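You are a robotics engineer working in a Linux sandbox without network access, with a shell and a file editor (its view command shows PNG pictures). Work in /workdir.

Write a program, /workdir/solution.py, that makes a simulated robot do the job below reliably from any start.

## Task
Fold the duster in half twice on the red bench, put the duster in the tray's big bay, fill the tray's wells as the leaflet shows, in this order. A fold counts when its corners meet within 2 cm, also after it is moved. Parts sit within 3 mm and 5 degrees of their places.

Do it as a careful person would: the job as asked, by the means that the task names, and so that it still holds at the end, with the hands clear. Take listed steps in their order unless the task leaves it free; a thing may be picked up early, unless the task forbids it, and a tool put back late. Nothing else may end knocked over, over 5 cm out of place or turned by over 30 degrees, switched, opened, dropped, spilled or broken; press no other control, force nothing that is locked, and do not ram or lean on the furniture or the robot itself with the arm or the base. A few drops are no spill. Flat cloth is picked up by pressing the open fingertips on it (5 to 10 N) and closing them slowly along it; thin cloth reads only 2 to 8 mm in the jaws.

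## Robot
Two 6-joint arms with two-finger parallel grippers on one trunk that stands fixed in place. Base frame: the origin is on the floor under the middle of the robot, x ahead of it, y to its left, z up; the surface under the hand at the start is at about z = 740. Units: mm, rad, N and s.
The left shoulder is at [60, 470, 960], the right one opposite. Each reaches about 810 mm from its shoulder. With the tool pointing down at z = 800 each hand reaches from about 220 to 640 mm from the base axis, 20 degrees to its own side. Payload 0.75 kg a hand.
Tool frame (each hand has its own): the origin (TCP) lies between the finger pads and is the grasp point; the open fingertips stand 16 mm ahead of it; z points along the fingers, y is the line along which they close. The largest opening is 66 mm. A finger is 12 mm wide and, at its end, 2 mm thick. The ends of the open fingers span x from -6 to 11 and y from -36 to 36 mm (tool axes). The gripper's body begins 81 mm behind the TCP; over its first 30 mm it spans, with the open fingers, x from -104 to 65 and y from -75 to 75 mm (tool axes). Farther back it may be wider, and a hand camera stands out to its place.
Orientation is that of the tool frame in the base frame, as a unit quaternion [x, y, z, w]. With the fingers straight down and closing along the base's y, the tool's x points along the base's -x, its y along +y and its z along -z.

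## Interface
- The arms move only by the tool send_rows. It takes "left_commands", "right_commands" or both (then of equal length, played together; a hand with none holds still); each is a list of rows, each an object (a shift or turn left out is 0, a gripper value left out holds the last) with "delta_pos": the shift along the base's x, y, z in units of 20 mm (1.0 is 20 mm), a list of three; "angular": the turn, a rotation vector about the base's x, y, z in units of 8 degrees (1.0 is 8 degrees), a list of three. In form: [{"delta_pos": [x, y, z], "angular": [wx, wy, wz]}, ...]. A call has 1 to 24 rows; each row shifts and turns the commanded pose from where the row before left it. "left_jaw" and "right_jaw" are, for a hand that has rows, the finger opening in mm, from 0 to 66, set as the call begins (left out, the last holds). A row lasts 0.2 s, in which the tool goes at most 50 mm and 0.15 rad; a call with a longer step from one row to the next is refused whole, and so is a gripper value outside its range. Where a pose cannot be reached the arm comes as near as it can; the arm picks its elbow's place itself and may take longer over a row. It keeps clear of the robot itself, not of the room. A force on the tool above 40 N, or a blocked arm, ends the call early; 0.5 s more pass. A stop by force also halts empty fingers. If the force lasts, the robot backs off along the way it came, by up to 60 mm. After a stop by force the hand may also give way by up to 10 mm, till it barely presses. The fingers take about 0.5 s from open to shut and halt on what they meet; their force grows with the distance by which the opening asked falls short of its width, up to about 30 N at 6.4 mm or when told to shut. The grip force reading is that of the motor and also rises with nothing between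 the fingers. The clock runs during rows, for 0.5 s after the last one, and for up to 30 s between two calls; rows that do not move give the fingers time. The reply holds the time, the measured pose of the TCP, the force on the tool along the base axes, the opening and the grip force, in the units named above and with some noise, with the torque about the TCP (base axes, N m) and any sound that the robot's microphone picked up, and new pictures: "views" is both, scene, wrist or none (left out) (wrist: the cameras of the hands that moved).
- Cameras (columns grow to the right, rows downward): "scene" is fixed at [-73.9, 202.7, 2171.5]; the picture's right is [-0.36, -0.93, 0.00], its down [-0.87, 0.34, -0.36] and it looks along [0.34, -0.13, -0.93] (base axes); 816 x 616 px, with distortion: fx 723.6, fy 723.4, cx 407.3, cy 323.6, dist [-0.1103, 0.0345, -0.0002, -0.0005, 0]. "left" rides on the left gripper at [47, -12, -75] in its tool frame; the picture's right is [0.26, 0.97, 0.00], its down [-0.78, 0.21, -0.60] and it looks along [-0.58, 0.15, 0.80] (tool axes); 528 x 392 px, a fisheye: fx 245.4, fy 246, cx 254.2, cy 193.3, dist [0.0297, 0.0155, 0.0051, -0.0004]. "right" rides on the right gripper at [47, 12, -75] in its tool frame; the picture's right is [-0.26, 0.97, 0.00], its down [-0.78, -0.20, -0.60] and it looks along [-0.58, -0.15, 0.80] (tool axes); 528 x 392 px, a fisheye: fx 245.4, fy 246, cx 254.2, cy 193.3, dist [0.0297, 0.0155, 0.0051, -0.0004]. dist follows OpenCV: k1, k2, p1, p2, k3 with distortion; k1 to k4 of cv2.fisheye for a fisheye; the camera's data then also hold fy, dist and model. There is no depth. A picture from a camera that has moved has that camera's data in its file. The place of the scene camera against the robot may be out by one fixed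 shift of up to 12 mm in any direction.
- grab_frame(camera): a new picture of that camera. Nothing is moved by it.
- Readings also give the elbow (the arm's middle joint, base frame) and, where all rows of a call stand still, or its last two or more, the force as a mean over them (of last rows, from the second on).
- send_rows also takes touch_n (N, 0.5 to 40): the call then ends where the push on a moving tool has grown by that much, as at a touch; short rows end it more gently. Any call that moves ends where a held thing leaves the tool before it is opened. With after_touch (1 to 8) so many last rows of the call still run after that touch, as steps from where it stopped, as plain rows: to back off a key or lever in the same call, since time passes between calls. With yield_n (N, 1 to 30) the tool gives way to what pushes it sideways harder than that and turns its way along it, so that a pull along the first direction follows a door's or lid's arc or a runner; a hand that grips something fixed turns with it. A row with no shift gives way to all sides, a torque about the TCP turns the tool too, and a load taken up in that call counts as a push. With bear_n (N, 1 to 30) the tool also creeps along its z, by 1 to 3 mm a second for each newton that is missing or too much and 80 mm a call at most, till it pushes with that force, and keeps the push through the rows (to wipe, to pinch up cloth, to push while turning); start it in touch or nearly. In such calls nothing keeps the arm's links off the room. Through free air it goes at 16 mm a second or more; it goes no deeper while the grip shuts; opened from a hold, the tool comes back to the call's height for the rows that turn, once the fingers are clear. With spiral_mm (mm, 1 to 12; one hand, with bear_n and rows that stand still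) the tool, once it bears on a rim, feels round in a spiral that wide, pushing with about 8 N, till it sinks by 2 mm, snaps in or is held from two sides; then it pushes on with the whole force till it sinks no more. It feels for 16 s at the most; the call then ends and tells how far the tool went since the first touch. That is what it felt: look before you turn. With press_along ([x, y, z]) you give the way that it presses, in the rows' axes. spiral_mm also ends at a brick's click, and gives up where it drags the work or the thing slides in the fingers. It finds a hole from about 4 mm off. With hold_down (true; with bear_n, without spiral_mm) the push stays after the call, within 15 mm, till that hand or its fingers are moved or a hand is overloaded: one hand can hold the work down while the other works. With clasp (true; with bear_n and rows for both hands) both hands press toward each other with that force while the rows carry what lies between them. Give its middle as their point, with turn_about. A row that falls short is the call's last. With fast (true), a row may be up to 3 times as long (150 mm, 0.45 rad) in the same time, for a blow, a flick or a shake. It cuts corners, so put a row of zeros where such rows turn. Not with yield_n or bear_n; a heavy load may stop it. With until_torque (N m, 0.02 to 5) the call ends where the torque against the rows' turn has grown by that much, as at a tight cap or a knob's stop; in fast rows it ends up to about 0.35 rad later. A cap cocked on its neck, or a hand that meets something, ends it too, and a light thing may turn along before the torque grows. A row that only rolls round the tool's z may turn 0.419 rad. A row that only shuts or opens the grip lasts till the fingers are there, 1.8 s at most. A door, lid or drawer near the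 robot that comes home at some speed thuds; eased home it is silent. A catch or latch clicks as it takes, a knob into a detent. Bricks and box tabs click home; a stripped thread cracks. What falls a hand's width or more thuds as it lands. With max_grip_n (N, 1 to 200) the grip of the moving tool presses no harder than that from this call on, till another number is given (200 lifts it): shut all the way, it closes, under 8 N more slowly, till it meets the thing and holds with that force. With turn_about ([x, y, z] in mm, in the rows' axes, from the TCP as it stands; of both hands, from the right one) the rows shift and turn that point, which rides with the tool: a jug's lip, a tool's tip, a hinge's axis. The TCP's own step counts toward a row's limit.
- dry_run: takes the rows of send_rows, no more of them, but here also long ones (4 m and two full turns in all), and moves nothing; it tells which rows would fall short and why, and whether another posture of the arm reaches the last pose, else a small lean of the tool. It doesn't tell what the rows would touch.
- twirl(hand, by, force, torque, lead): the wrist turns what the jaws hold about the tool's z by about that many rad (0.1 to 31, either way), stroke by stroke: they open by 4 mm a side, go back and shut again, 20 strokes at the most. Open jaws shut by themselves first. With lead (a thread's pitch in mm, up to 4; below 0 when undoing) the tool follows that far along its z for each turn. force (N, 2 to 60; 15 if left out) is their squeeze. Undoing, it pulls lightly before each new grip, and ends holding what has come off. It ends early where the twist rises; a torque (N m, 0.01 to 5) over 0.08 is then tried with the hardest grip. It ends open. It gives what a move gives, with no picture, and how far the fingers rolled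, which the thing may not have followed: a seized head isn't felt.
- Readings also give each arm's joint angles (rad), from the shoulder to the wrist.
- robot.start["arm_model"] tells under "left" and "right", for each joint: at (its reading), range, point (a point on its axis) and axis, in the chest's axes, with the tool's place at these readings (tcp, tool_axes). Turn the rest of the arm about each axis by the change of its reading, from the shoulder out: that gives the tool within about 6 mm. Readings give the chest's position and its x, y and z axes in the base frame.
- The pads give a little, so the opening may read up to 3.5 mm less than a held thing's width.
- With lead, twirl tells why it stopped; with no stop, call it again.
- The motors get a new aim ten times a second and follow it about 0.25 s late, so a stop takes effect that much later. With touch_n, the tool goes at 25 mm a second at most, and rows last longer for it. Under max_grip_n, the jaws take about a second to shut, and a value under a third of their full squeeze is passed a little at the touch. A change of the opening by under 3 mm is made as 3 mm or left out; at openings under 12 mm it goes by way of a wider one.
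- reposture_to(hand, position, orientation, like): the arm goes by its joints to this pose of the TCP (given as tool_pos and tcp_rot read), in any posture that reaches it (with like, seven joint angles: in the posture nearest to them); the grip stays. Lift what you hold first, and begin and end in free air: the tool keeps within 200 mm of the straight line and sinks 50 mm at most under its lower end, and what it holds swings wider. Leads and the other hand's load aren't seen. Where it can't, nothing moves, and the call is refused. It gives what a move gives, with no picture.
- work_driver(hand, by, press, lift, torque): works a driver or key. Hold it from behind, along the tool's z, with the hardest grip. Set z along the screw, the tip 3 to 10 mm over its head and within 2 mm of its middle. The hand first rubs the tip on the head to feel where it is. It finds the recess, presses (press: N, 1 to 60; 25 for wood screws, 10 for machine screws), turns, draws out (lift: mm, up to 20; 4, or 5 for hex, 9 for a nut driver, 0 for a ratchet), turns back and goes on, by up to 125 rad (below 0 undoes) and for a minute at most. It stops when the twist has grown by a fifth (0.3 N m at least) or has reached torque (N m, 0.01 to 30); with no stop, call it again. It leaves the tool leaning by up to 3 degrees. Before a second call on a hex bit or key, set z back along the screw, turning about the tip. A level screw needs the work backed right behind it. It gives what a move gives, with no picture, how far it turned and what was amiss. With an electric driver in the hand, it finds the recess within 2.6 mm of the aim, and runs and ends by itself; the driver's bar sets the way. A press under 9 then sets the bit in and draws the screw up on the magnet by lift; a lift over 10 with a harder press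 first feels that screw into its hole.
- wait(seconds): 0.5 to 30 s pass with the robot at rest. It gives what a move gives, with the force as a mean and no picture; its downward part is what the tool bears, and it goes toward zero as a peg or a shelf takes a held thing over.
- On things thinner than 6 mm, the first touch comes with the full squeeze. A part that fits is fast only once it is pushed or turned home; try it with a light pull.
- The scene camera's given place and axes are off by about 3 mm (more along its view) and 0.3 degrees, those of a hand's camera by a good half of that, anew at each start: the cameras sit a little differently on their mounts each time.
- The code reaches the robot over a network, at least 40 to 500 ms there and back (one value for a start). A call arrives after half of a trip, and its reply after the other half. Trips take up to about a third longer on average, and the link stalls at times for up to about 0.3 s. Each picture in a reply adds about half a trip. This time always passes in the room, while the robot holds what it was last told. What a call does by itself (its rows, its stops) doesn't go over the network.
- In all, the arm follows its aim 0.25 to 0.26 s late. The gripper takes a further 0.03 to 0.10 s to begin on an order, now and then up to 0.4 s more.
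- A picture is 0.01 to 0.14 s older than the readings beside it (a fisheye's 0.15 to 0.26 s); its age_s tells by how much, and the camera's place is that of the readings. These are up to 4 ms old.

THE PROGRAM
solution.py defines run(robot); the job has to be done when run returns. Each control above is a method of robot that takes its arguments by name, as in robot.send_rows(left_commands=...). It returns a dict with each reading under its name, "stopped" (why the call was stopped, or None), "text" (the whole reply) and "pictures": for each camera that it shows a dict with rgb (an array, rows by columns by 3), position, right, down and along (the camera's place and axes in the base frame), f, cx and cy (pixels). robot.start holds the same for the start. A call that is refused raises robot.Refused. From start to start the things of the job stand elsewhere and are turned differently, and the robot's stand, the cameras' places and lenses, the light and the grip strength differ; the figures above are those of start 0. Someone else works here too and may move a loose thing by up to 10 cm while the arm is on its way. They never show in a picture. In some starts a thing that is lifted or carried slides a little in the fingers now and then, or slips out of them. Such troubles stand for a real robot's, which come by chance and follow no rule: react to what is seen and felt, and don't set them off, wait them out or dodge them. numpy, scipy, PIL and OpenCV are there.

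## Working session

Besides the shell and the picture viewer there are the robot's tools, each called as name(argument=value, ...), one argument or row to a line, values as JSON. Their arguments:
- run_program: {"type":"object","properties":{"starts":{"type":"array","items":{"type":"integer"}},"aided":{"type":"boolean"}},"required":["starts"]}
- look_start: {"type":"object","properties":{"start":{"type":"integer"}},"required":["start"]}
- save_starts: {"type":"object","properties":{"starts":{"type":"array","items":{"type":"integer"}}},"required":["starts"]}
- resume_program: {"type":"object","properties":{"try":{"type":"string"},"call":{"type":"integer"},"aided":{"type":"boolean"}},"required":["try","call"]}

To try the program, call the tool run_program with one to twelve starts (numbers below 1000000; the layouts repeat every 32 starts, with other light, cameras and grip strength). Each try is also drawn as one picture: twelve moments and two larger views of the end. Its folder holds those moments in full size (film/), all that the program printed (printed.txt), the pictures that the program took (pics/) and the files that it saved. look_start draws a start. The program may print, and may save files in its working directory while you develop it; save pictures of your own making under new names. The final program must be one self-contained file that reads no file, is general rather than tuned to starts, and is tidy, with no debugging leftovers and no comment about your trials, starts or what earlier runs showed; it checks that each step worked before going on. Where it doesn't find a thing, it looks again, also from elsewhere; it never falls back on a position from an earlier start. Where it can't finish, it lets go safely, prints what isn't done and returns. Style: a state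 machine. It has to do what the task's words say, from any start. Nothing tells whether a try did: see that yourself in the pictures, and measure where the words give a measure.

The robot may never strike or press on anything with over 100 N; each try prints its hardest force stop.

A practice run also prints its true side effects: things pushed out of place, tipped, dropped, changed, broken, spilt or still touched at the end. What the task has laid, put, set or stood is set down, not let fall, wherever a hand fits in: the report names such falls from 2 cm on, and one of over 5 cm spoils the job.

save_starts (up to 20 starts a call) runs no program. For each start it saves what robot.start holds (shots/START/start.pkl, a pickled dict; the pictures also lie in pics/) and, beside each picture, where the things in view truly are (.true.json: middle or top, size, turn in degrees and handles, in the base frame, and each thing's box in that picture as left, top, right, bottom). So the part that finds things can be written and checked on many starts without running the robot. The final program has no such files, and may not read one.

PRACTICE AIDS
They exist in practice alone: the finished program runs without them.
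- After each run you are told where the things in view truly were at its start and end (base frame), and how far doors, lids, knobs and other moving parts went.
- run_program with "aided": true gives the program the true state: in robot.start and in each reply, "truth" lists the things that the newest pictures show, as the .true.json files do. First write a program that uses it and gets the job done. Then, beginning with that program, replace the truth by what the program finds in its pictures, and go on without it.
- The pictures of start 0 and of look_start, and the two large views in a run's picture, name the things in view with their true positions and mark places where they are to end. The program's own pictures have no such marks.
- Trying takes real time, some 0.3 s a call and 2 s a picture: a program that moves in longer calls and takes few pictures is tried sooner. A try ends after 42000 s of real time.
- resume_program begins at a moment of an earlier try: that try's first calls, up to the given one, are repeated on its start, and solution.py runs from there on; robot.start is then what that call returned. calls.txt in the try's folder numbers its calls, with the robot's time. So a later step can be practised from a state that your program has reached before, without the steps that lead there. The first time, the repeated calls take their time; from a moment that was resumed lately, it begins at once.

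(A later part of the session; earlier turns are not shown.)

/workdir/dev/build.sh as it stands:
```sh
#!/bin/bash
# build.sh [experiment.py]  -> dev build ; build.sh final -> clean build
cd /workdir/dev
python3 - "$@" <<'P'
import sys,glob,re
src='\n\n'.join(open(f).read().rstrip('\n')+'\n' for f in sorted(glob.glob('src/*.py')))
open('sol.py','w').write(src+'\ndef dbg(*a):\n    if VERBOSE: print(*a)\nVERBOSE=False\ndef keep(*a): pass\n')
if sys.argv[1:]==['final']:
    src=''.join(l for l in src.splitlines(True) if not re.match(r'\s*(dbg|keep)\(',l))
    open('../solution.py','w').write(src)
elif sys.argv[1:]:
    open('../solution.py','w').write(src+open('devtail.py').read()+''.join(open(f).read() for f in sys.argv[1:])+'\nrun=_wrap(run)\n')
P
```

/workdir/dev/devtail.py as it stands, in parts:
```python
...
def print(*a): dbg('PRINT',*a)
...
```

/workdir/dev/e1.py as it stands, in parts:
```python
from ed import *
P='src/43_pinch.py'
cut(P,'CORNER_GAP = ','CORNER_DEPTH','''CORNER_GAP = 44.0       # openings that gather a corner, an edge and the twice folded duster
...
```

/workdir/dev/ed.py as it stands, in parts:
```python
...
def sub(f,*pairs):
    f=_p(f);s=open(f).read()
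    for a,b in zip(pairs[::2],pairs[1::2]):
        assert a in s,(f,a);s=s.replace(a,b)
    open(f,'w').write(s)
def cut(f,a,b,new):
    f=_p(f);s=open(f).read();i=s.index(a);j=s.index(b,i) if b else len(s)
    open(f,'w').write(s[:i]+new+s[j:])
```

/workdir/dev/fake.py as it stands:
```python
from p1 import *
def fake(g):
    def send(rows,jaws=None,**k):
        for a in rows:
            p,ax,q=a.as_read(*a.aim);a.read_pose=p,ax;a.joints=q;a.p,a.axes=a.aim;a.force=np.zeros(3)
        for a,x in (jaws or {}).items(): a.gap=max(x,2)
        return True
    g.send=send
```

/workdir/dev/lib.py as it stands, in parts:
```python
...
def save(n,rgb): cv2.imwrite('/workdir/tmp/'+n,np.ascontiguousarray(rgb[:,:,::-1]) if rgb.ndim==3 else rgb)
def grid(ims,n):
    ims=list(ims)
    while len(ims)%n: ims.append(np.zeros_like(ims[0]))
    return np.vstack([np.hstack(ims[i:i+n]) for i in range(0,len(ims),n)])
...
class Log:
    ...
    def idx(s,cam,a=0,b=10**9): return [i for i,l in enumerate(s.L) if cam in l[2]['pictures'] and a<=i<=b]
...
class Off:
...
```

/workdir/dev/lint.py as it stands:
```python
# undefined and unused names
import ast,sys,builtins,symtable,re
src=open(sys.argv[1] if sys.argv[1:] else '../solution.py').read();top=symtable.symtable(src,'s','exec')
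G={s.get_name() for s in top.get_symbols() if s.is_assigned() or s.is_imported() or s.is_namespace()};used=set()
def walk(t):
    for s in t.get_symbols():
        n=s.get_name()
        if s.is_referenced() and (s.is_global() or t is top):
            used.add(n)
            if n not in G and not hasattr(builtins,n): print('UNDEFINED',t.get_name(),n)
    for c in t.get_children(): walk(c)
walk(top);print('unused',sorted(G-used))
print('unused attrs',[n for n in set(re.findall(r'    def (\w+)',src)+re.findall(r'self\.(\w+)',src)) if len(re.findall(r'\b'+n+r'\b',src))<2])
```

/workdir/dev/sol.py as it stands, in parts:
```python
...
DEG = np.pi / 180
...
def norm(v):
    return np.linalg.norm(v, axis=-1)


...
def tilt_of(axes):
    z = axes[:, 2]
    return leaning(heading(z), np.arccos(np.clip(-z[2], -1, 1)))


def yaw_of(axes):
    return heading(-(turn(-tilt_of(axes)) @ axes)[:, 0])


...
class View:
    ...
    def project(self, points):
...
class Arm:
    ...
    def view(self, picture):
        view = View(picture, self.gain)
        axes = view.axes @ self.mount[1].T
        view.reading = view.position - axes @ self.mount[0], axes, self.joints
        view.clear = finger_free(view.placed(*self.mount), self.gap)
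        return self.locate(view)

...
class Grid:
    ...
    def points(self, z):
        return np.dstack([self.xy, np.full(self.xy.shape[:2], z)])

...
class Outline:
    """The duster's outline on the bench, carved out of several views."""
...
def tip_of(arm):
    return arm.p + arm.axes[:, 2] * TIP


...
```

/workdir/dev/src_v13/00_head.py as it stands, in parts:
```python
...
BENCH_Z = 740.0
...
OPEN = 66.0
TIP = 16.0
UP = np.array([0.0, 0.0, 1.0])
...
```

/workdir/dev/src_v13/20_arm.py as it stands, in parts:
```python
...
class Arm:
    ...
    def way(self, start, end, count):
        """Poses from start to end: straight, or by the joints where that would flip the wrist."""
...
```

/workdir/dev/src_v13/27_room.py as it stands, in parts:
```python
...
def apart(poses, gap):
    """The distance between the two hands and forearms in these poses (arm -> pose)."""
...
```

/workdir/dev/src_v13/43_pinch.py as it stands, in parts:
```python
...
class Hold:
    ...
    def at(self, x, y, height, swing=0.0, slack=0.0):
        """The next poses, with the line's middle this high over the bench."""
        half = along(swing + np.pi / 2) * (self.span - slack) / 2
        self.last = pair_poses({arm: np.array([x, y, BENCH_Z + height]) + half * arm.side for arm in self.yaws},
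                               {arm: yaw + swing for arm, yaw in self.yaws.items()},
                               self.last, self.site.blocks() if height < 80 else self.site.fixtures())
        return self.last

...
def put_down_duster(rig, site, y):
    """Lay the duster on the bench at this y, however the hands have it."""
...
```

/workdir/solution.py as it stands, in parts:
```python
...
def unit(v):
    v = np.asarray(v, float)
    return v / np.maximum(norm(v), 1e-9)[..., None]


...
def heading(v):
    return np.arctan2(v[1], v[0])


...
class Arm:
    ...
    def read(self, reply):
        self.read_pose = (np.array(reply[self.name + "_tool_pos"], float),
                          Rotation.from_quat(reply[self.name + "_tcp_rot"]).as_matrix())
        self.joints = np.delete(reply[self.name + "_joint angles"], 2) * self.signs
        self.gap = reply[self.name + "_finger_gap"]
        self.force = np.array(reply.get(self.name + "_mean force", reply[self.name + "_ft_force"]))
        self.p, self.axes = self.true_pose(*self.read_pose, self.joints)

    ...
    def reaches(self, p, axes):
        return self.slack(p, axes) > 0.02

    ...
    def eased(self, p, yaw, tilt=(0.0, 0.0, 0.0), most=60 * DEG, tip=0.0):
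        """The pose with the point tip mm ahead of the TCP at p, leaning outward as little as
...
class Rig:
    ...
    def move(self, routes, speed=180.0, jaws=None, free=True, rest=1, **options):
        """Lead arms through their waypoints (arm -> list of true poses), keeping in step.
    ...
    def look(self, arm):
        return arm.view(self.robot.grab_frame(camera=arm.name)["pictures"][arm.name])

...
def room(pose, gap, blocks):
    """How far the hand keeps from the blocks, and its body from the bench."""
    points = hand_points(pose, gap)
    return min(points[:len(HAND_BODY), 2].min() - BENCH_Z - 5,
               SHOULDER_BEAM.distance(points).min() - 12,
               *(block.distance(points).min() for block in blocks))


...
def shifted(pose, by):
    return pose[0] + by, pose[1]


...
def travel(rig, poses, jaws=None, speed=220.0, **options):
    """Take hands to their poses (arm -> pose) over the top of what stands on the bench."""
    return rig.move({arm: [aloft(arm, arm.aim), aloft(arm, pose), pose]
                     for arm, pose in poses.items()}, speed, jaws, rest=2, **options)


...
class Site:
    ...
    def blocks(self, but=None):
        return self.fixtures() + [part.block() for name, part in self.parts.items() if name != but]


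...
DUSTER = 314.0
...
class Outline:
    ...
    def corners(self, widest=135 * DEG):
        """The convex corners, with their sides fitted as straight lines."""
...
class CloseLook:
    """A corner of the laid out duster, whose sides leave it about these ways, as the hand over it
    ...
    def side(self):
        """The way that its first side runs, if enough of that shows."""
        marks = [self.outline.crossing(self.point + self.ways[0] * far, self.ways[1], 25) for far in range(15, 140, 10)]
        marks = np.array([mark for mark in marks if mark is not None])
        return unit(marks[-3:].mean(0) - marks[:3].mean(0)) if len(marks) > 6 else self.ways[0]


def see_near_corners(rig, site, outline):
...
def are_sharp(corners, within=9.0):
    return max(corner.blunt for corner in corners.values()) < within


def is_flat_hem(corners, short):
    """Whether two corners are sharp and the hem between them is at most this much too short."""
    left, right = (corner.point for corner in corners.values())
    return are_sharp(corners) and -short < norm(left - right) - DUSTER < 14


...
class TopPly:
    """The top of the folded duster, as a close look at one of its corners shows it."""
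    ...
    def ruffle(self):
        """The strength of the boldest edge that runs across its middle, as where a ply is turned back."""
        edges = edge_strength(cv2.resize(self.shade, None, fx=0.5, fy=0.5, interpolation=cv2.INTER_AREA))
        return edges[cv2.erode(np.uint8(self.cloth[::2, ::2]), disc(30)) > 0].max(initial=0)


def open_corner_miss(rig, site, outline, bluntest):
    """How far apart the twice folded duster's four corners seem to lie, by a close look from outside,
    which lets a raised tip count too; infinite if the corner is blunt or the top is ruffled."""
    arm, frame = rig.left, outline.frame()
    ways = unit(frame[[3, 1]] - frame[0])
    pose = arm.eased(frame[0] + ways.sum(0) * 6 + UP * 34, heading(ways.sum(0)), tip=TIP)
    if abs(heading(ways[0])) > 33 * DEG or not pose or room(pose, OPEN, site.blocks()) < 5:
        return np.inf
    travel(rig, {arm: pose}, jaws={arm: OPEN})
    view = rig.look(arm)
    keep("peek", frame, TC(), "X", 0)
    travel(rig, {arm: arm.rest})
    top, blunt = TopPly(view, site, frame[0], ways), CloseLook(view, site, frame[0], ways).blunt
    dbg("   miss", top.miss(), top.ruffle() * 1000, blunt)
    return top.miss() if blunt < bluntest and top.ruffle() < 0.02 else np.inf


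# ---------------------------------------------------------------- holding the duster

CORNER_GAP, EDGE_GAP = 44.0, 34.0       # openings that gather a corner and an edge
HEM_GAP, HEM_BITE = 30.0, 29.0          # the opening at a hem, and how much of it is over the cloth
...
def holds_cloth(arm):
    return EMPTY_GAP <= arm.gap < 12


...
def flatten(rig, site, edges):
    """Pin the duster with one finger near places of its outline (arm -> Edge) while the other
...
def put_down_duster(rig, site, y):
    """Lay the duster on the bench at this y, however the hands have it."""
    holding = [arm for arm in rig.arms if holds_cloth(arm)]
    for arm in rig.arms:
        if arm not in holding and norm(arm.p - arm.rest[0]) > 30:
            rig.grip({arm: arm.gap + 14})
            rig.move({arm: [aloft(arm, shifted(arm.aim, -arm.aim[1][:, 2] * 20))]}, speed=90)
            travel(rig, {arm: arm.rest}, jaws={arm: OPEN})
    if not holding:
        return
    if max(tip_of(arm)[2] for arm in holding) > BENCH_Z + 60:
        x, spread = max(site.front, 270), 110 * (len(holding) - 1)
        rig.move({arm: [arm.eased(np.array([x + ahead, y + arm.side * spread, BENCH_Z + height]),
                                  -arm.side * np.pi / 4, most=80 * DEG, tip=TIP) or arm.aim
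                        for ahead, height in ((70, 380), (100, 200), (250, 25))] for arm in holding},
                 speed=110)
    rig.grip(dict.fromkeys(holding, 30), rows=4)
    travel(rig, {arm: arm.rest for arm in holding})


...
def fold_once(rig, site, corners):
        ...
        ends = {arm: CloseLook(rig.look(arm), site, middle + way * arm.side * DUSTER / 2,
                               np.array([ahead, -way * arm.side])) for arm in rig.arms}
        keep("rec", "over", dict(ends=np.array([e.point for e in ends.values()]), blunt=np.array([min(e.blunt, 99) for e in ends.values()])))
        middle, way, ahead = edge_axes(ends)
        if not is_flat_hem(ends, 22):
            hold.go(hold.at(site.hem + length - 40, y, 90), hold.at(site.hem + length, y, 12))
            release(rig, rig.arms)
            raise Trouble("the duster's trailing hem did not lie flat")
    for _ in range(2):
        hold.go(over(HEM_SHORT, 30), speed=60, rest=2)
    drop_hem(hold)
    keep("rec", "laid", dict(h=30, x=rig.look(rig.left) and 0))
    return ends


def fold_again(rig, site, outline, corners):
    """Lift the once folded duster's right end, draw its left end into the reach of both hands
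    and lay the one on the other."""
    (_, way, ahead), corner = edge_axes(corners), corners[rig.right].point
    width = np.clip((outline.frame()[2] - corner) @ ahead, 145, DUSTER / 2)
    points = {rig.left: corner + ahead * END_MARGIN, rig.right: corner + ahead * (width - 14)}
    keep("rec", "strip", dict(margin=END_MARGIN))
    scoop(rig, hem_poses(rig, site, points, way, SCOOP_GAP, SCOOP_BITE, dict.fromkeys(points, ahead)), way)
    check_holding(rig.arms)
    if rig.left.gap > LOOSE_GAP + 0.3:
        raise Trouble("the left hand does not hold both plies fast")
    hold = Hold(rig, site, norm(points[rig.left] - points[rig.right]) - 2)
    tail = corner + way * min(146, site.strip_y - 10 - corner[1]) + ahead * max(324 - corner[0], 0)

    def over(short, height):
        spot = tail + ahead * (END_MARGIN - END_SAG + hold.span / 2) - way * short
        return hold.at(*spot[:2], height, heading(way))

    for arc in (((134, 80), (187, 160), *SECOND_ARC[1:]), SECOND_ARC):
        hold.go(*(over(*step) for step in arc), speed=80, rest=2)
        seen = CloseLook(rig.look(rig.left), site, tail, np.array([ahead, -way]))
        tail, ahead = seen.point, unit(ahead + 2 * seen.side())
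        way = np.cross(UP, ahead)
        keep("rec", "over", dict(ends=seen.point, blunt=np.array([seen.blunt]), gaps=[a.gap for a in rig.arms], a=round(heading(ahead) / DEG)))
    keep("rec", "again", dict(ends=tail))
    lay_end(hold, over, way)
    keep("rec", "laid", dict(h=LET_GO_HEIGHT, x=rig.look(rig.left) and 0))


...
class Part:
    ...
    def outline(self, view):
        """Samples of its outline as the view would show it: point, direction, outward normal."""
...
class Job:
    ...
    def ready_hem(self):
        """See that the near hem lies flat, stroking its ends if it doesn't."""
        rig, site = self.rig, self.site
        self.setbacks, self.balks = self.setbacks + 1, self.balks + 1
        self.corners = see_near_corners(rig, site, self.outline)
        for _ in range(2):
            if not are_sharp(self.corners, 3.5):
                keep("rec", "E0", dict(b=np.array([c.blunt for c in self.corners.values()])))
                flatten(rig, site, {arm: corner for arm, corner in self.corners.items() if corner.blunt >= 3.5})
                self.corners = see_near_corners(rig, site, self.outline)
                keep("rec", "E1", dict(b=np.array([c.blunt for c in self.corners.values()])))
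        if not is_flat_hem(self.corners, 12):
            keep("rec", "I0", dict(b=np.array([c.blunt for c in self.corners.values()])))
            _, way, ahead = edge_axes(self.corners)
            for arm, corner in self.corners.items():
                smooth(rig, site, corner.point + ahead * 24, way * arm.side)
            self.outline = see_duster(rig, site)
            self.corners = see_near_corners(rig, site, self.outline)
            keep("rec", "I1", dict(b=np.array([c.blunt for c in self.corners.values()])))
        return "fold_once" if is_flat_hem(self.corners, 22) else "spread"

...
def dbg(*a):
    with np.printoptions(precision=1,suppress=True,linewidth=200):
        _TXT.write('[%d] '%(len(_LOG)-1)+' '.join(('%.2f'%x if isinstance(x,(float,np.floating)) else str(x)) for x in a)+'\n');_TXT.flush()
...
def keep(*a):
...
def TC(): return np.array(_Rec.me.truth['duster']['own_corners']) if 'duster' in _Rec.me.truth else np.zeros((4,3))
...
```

```bash
cd /workdir/dev; ./build.sh; cat > t31.py <<'E'
from lib import *
import sol
from sol import *
ims=[]
for st,c in((229,566),(233,408)):
    o=Off('063',st);site=o.site
    print([ (i,list(o.l.L[i][2]['pictures'])) for i in range(c-3,c+2)])
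    i=o.l.idx('right',c-3,c)[-1]
    v=o.view(i);O=Outline([v],site)
    a=o.rig.right;print(tip_of(a),yaw_of(a.axes)/DEG,norm(tilt_of(a.axes))/DEG)
    im=v.rgb.copy() if hasattr(v,'rgb') else None
    im2=im.copy();im2[v.clear==0]//=3
    for p in v.project(O.points[::3]): 
        if np.isfinite(p).all(): cv2.circle(im2,(int(p[0]),int(p[1])),1,(0,255,255),-1)
    ims+=[im,im2]
save('a.png',grid(ims,2))
E
python3 t31.py; sed -n 1,58p src/25_mask.py
```

```text
[(563, ['right']), (564, []), (565, ['left']), (566, ['right']), (567, [])]
[316.21 -61.66 789.92] 79.7713585994677 13.875211550386297
[(405, ['right']), (406, []), (407, ['left']), (408, ['right']), (409, [])]
[361.93 -73.25 789.45] 80.57737965042362 13.989058018798282
# ---------------------------------------------------------------- what the robot hides

# Two convex pieces of a finger in tool axes, y counted outward from its pad.
FINGER = (
    np.array([(6, 0, 17), (-7, 0, 17), (6, 5, 17), (-7, 5, 17),
              (32, 1, -58), (-22, 1, -58), (16, 24, -25), (-14, 24, -25)], float),
    np.array([(19, 12, -20), (12, 32, -20), (-14, 34, -17), (15, 43, -28), (-16, 43, -28),
              (24, 38, -75), (-24, 38, -75), (36, 0, -75), (-24, 0, -75)], float),
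)
BALL = unit([v for v in itertools.product((-1, 0, 1), repeat=3) if any(v)])


def box_corners(*spans):
    return np.array(list(itertools.product(*spans)), float)


GRIPPER = (box_corners((-35, 65), (-78, 78), (-200, -70)),
           box_corners((-135, 0), (-35, 35), (-190, -80)),
           np.r_[box_corners((-25, 36), (-72, 72), (-75, -20)),
                 box_corners((-8, 8), (-38, 38), (17,))])


def blot_out(mask, view, corners):
    """Clear the pixels of a mask that a convex body with these corners covers."""
    if view.fisheye:
        corners = np.linspace(corners[:, None], corners[None], 5).reshape(-1, 3)
        corners = corners[(corners - view.position) @ view.axes[:, 2] > -20]
    if len(corners):
        pixels = np.clip(view.project(corners), -9999, 9999).astype(np.int32)
        cv2.fillConvexPoly(mask, cv2.convexHull(pixels), 0)


def finger_free(view, gap):
    """The pixels of a hand's camera (placed in tool axes) that show the room."""
    rows, columns = np.indices(view.clear.shape)
    mask = (np.hypot(columns - view.centre[0], rows - view.centre[1]) < 1.12 * view.focal[0])
    mask = mask.astype(np.uint8)
    for piece, side in itertools.product(FINGER, (1, -1)):
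        blot_out(mask, view, (piece + [0, gap / 2, 0]) * [1, side, 1])
    mask[-28:] = 0
    return cv2.erode(mask, disc(6), borderValue=0)


def arm_free(view, postures):
    """The clear pixels of a view that arms at these joint angles leave uncovered."""
    mask = view.clear.copy()
    for arm, q in postures.items():
        elbow, wrist, tcp, _, axes = arm.chain(q)
        for a, b, radius in ((arm.shoulder - 100 * UP, arm.shoulder, 85),
                             (arm.shoulder, elbow, 75), (elbow, elbow, 105), (elbow, wrist, 58)):
            blot_out(mask, view, np.r_[a + BALL * radius, b + BALL * radius])
        for piece in GRIPPER:
            blot_out(mask, view, tcp + piece @ axes.T)
    return mask


def disc(radius):
    return cv2.getStructuringElement(cv2.MORPH_ELLIPSE, (2 * int(radius) + 1,) * 2)
```

View /workdir/tmp/a.png

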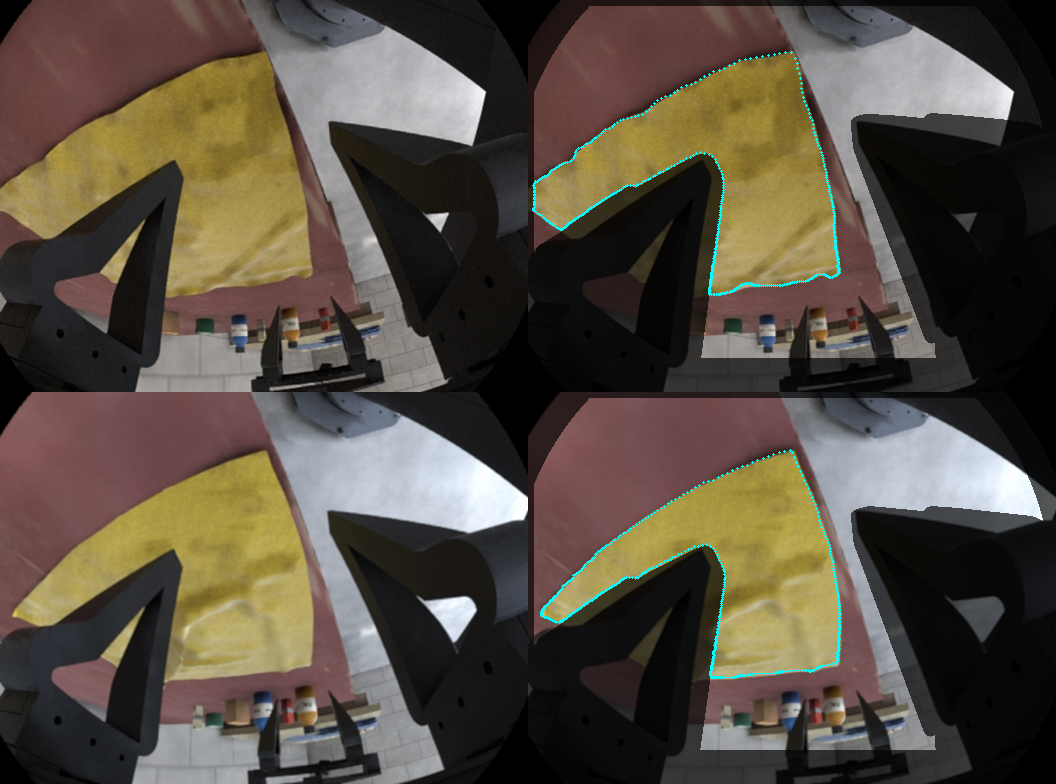

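```bash
cd /workdir/dev; cat > t32.py <<'E'
import glob,json,re,numpy as np,itertools
for f in sorted(glob.glob('/workdir/runs/06[23]_*/log.txt')):
    for l in open(f):
        if ' REC ' in l and '"tag": "X"' in l:
            r=json.loads(l.split(' REC ')[1]);C=np.array(r['C'])
            if len(C)!=4: continue
            d3=max(np.linalg.norm(a-b) for a,b in itertools.combinations(C,2));d2=max(np.linalg.norm((a-b)[:2]) for a,b in itertools.combinations(C,2))
            print(f[14:26],round(d3),round(d2),r.get('ms'),r.get('box'))
E
python3 t32.py | sort -k2 -n; for r in 062 063; do cat /workdir/runs/${r}_*/log.txt | grep PRINT | sed 's/^\[[0-9]*\]//' | sort | uniq -c | sort -rn | head -8; cat /workdir/runs/${r}_*/log.txt | grep STATE | awk '{print $3}' | sort | uniq -c | tr '\n' ' '; echo; done
```

```text
062_start225 10 8 None [160.2, 162.5]
063_start230 10 8 [5, 6, 7, 19] [161.6, 162.8]
062_start214 11 9 None [161.7, 163.6]
063_start235 11 10 [9, 10, 6] [161.8, 162.0]
063_start226 12 12 [7, 9, 15] [159.8, 163.5]
063_start229 12 12 [5, 7, 10, 12] [160.7, 167.4]
062_start217 13 10 None [162.6, 166.6]
062_start217 13 8 None [160.0, 160.7]
062_start216 14 12 None [163.7, 169.3]
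063_start231 14 6 [10, 17] [159.6, 162.9]
062_start220 15 8 None [160.4, 163.4]
063_start229 15 13 [14, 19, 18, 21] [162.6, 164.4]
062_start218 16 9 None [160.9, 162.9]
062_start219 16 14 None [162.9, 164.8]
062_start221 16 13 None [158.6, 161.5]
063_start236 16 11 [11, 16, 16, 20] [160.8, 161.2]
063_start237 16 5 [4, 8, 10, 10] [158.2, 161.0]
063_start227 17 11 [12, 15, 15, 13] [160.0, 162.6]
063_start231 17 13 [15, 19, 15, 17] [161.6, 161.7]
062_start214 18 13 None [163.5, 164.1]
062_start222 18 14 None [159.5, 162.4]
063_start233 18 12 [11, 19, 18, 18] [163.4, 164.4]
063_start234 18 16 [15, 22] [163.5, 163.5]
063_start237 18 15 [13, 16, 21] [159.7, 163.0]
062_start219 19 11 None [160.6, 162.7]
063_start230 19 12 [19, 24, 22] [160.8, 161.3]
063_start237 19 13 [14, 17, 17, 9] [160.5, 163.6]
063_start232 20 20 [23, 24, 26, 30] [159.1, 164.1]
063_start234 20 19 [14, 19] [159.7, 169.3]
062_start215 21 21 None [164.0, 165.2]
062_start225 21 21 None [161.8, 167.8]
063_start226 21 18 [22, 26, 26, 25] [159.4, 163.7]
062_start224 22 16 None [159.4, 164.4]
062_start221 23 23 None [163.1, 166.4]
063_start232 23 14 [17, 20, 21, 22] [159.3, 163.9]
062_start222 24 18 None [162.6, 163.4]
062_start224 24 24 None [163.7, 179.8]
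062_start217 25 24 None [158.6, 162.4]
062_start218 25 20 None [161.1, 161.7]
062_start218 25 22 None [160.4, 172.1]
062_start223 25 23 None [160.9, 164.5]
062_start216 26 20 None [161.5, 168.5]
062_start220 27 26 None [162.4, 169.1]
063_start233 28 25 [18, 25, 24, 15] [161.2, 171.7]
062_start222 36 30 None [161.7, 172.0]
062_start220 37 37 None [164.2, 171.1]
     12  PRINT Not done: the duster is not folded and in the big bay; the beeswax tin is not in its well; the soap bottle is not in its well; the oil bottle is not in its well; the cork rubber is not in its well; the cream filler stick is not in its well; the red filler stick is not in its well; the black filler stick is not in its well
      6  PRINT shake_out: the left hand can't get hold of the duster's corner
      5  PRINT fold_again: the hands can't get at the duster's edges
      4  PRINT shake_out: the duster trails no corner
      3  PRINT shake_out: the right hand can't get hold of the duster's corner
      3  PRINT fold_again: the left hand does not hold both plies fast
      1  PRINT shake_out: the left hand does not hold the duster
      1  PRINT shake_out: the duster is not where it was
     26 check_packet      34 check_strip      38 clear_lane      13 find_parts      34 fold_again      35 fold_once     112 read_duster      36 ready_hem      49 shake_out      26 smooth      61 spread      12 survey       1 uncover 
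     12  PRINT Not done: the duster is not folded and in the big bay; the beeswax tin is not in its well; the soap bottle is not in its well; the oil bottle is not in its well; the cork rubber is not in its well; the cream filler stick is not in its well; the red filler stick is not in its well; the black filler stick is not in its well
      5  PRINT fold_once: the duster's trailing hem did not lie flat
      4  PRINT shake_out: the duster trails no corner
      3  PRINT shake_out: the left hand can't get hold of the duster's corner
      3  PRINT fold_once: the duster's edge is not where it should be
      2  PRINT shake_out: the right hand does not hold the duster
      2  PRINT fold_again: the left hand does not hold both plies fast
      1  PRINT spread: the right hand does not hold the duster
     20 check_packet      29 check_strip      55 clear_lane      14 find_parts      23 fold_again      37 fold_once     111 read_duster      38 ready_hem      52 shake_out      20 smooth      60 spread      12 survey       2 uncover 
```

```bash
cd /workdir/dev; cat > e2.py <<'E'
from ed import *
sub('45_fold',"@ ahead, 145, DUSTER / 2)","@ ahead, 151, DUSTER / 2)")
sub('43_pinch','''    """Lay the duster on the bench at this y, however the hands have it."""
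    holding = [arm for arm in rig.arms if holds_cloth(arm)]
''','''    """Lay the duster on the bench at this y, however the hands have it; one does it alone unless
    they are side by side."""
    holding = [arm for arm in rig.arms if holds_cloth(arm)]
    lifted = any(tip_of(arm)[2] > BENCH_Z + 60 for arm in holding)
    if lifted and tip_of(rig.left)[1] - tip_of(rig.right)[1] < 100:
        holding = holding[-1:]
''','''    if max(tip_of(arm)[2] for arm in holding) > BENCH_Z + 60:
''','''    if lifted:
''')
cut('60_job','''        for _ in range(2):
            if not are_sharp(self.corners, 3.5):''','''        if not is_flat_hem(self.corners, 12):''','''        for bluntest in (3.5, 9):
            curled = {arm: corner for arm, corner in self.corners.items() if corner.blunt >= bluntest}
            if curled:
                flatten(rig, site, curled)
                self.corners = see_near_corners(rig, site, self.outline)
''')
cut('40_cloth','def open_corner_miss',None,'''def open_corner_miss(rig, site, outline, bluntest):
    """How far apart the twice folded duster's four corners seem to lie, by close looks from outside,
    which let a raised tip count too; infinite if the corner is blunt or the top is ruffled."""
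    arm, frame = rig.left, outline.frame()
    ways = unit(frame[[3, 1]] - frame[0])
    pose = arm.eased(frame[0] + ways.sum(0) * 6 + UP * 34, heading(ways.sum(0)), tip=TIP)
    if abs(heading(ways[0])) > 33 * DEG or not pose or room(pose, OPEN, site.blocks()) < 5:
        return np.inf
    travel(rig, {arm: pose}, jaws={arm: OPEN})
    view, slanting = rig.look(arm), shifted(pose, -35 * ways.sum(0))
    keep("peek", frame, TC(), "X", 0)
    top, blunt = TopPly(view, site, frame[0], ways), CloseLook(view, site, frame[0], ways).blunt
    miss = top.miss() if blunt < bluntest and top.ruffle() < 0.02 else np.inf
    if arm.reaches(*slanting) and room(slanting, OPEN, site.blocks()) > 5:
        rig.move({arm: [slanting]}, rest=2)
        miss = max(miss, 0.82 * TopPly(rig.look(arm), site, frame[0], ways).miss())
    dbg("   miss", top.miss(), top.ruffle() * 1000, blunt, miss)
    travel(rig, {arm: arm.rest})
    return miss
''')
E
python3 e2.py; ./build.sh final; python3 lint.py; wc -l ../solution.py; cat t28.py; grep -n "are_sharp" ../solution.py; cat src/00_head.py
```

```text
UNDEFINED top self
unused ['lattice', 'run']
unused attrs []
2844 ../solution.py
from lib import *
import sol,os
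from fake import fake
os.chdir('/workdir/tmp')
G=sol.__dict__
exec(open('/workdir/dev/devtail.py').read()+open('/workdir/dev/exp39.py').read(),G)
import types
G['_Rec'].me=types.SimpleNamespace(truth={},tt=0);G['RNG']=np.random.default_rng(0)
o=Off('062',214);o.at(129);rig,site=o.rig,o.site
V={i:o.view(i) for i in range(100,200) if o.l.L[i][2]['pictures']}
print([(i,list(o.l.L[i][2]['pictures'])) for i in V])
fake(rig);rig.robot.tt=0
J=G['Job3'].__new__(G['Job3']);J.rig,J.site,J.name=rig,site,None;J.setbacks=J.balks=0
def use(i,j):
    ks=[k for k in V if k<i and 'scene' in o.l.L[k][2]['pictures']][-1];ks=[k for k in V if k<=ks][-3:]
    G['see_duster']=lambda *a:sol.Outline([V[k] for k in ks],site)
    rig.look=lambda a:V[i if a is rig.left else j]
use(128,129)
J.outline=G['see_duster']();J.corners=sol.see_near_corners(rig,site,J.outline)
print(J.check_strip());print(J.ready_hem())
use(197,197);print(J.check_packet())
print(''.join(l[:200]+'\n' for l in open('log.txt') if 'REC' in l))
1217:def are_sharp(corners, within=9.0):
1224:    return are_sharp(corners) and -short < norm(left - right) - DUSTER < 14
2735:        return "fold_again" if are_sharp(self.corners, 7 + slack) and miss < 16 + slack else "spread"
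"""Pack the wood care kit: spread and fold the duster, stow it, then fill the tray's wells.

Lengths are in mm and angles in rad. Places are given in the base frame; each arm is
calibrated against the bench and the tray, so that its true pose is known.
"""
import collections
import copy
import functools
import itertools
from dataclasses import dataclass

import cv2
import numpy as np
from scipy import ndimage
from scipy.optimize import least_squares
from scipy.spatial.transform import Rotation

BENCH_Z = 740.0
BENCH_SIZE = (700.0, 1300.0)
TRAY_SIZE = (356.0, 232.0)
TRAY_RIM_Z = BENCH_Z + 32
TRAY_PLATE_Z = BENCH_Z + 24
TRAY_FLOOR_Z = BENCH_Z + 8
WELL_DEPTH = TRAY_PLATE_Z - TRAY_FLOOR_Z
BIG_BAY = (63.0, 0.0, 214.0, 216.0)     # middle and size in the tray's frame
WELL_BAY = (-111.0, 0.0, 118.0, 216.0)

# The leaflet's plan in the order of its steps: middle and size of each part's well.
WELLS = {
    "beeswax tin": (-80.0, 0.0, 50.0),
    "soap bottle": (-80.0, -68.0, 38.0),
    "oil bottle": (-80.0, 68.0, 38.0),
    "cork rubber": (-145.0, -66.0, 32.0, 48.0),
    "cream filler stick": (-145.0, -6.0, 20.0, 20.0),
    "red filler stick": (-145.0, 37.0, 20.0, 20.0),
    "black filler stick": (-145.0, 80.0, 20.0, 20.0),
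}

HANDS = ("left", "right")
LEFT_SHOULDER = np.array([60.0, 470.0])
OPEN = 66.0
TIP = 16.0
UP = np.array([0.0, 0.0, 1.0])
DOWN = np.diag([-1.0, 1.0, -1.0])
DEG = np.pi / 180


class Trouble(Exception):
    """A step could not be carried out."""
```

```bash
cd /workdir/dev; grep -n "top" lint.py; sed -e "s/+open('\/workdir\/dev\/exp39.py').read()//" -e "s/Job3/Job/g" t28.py > t33.py; sed -i "s/J.setbacks=J.balks=0/J.setbacks=J.balks=0;import collections;J.tries=collections.Counter()/" t33.py; cat >> t33.py <<'E'
o=Off('063',236);rig,site=o.rig,o.site;o.at(678);print([sol.tip_of(a) for a in rig.arms],[a.gap for a in rig.arms]);fake(rig)
mv=rig.move
def spy(routes,*a,**k):
    worst=999
    aims={x:x.aim for x in rig.arms}
    for leg in zip(*routes.values()):
        ways={x:x.way(aims[x],p,12) for x,p in zip(routes,leg)}
        for i in range(12):
            aims.update({x:w[i] for x,w in ways.items()});worst=min(worst,sol.apart(aims,40))
    print([x.name for x in routes],round(worst));return mv(routes,*a,**k)
rig.move=spy
sol.put_down_duster(rig,site,site.lane/2)
E
rm -f ../tmp/log.txt; python3 t33.py | cut -c1-200; tail -3 ../tmp/log.txt
```

```text
3:src=open(sys.argv[1] if sys.argv[1:] else '../solution.py').read();top=symtable.symtable(src,'s','exec')
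4:G={s.get_name() for s in top.get_symbols() if s.is_assigned() or s.is_imported() or s.is_namespace()};used=set()
8:        if s.is_referenced() and (s.is_global() or t is top):
12:walk(top);print('unused',sorted(G-used))
[(102, ['left']), (103, ['right']), (111, ['left']), (112, ['right']), (114, ['left']), (115, ['right']), (120, ['left']), (121, ['right']), (123, ['left']), (124, ['right']), (126, ['scene']), (128, 
spread
fold_once
stow
[-1] REC {"tag": "S0", "C": [[0.0, 0.0, 0.0], [0.0, 0.0, 0.0], [0.0, 0.0, 0.0], [0.0, 0.0, 0.0]], "miss": [23.7, 1.2], "b": [-0.1, 0.1], "o": [-20.5, 4.0]}

[-1] REC {"tag": "S1", "C": [[0.0, 0.0, 0.0], [0.0, 0.0, 0.0], [0.0, 0.0, 0.0], [0.0, 0.0, 0.0]], "miss": [23.7, 1.2], "b": [-0.1, 0.1]}


[array([348.19,  -8.26, 800.73]), array([450.19,  -1.1 , 802.3 ])] [2.0, 2.5]
['left'] 30
['left'] 35
['right'] 317
['right'] 389
[-1]    near corner [320.6 -66.8 742. ] [1.1 1.2 0. ] 0.13
[-1]    near corner [333.6 131.2 742. ] [ 1.8 -1.2  0. ] 2.65
[-1]    miss 9.26 15.54 2.65 9.26
```

```bash
cd /workdir; rm -f runs/060_*/pics*.pkl runs/059_*/pics*.pkl runs/062_start21[5-9]/pics*.pkl runs/062_start22*/pics*.pkl; cd dev; ./build.sh final; cp ../solution.py final_064.py; rm -rf src_v13; cp -r src src_v13; python3 -c "import ast;ast.parse(open('../solution.py').read())"; grep -c "dbg\|keep(" ../solution.py; du -sh /workdir
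```

```text
0
3.1G	/workdir
```

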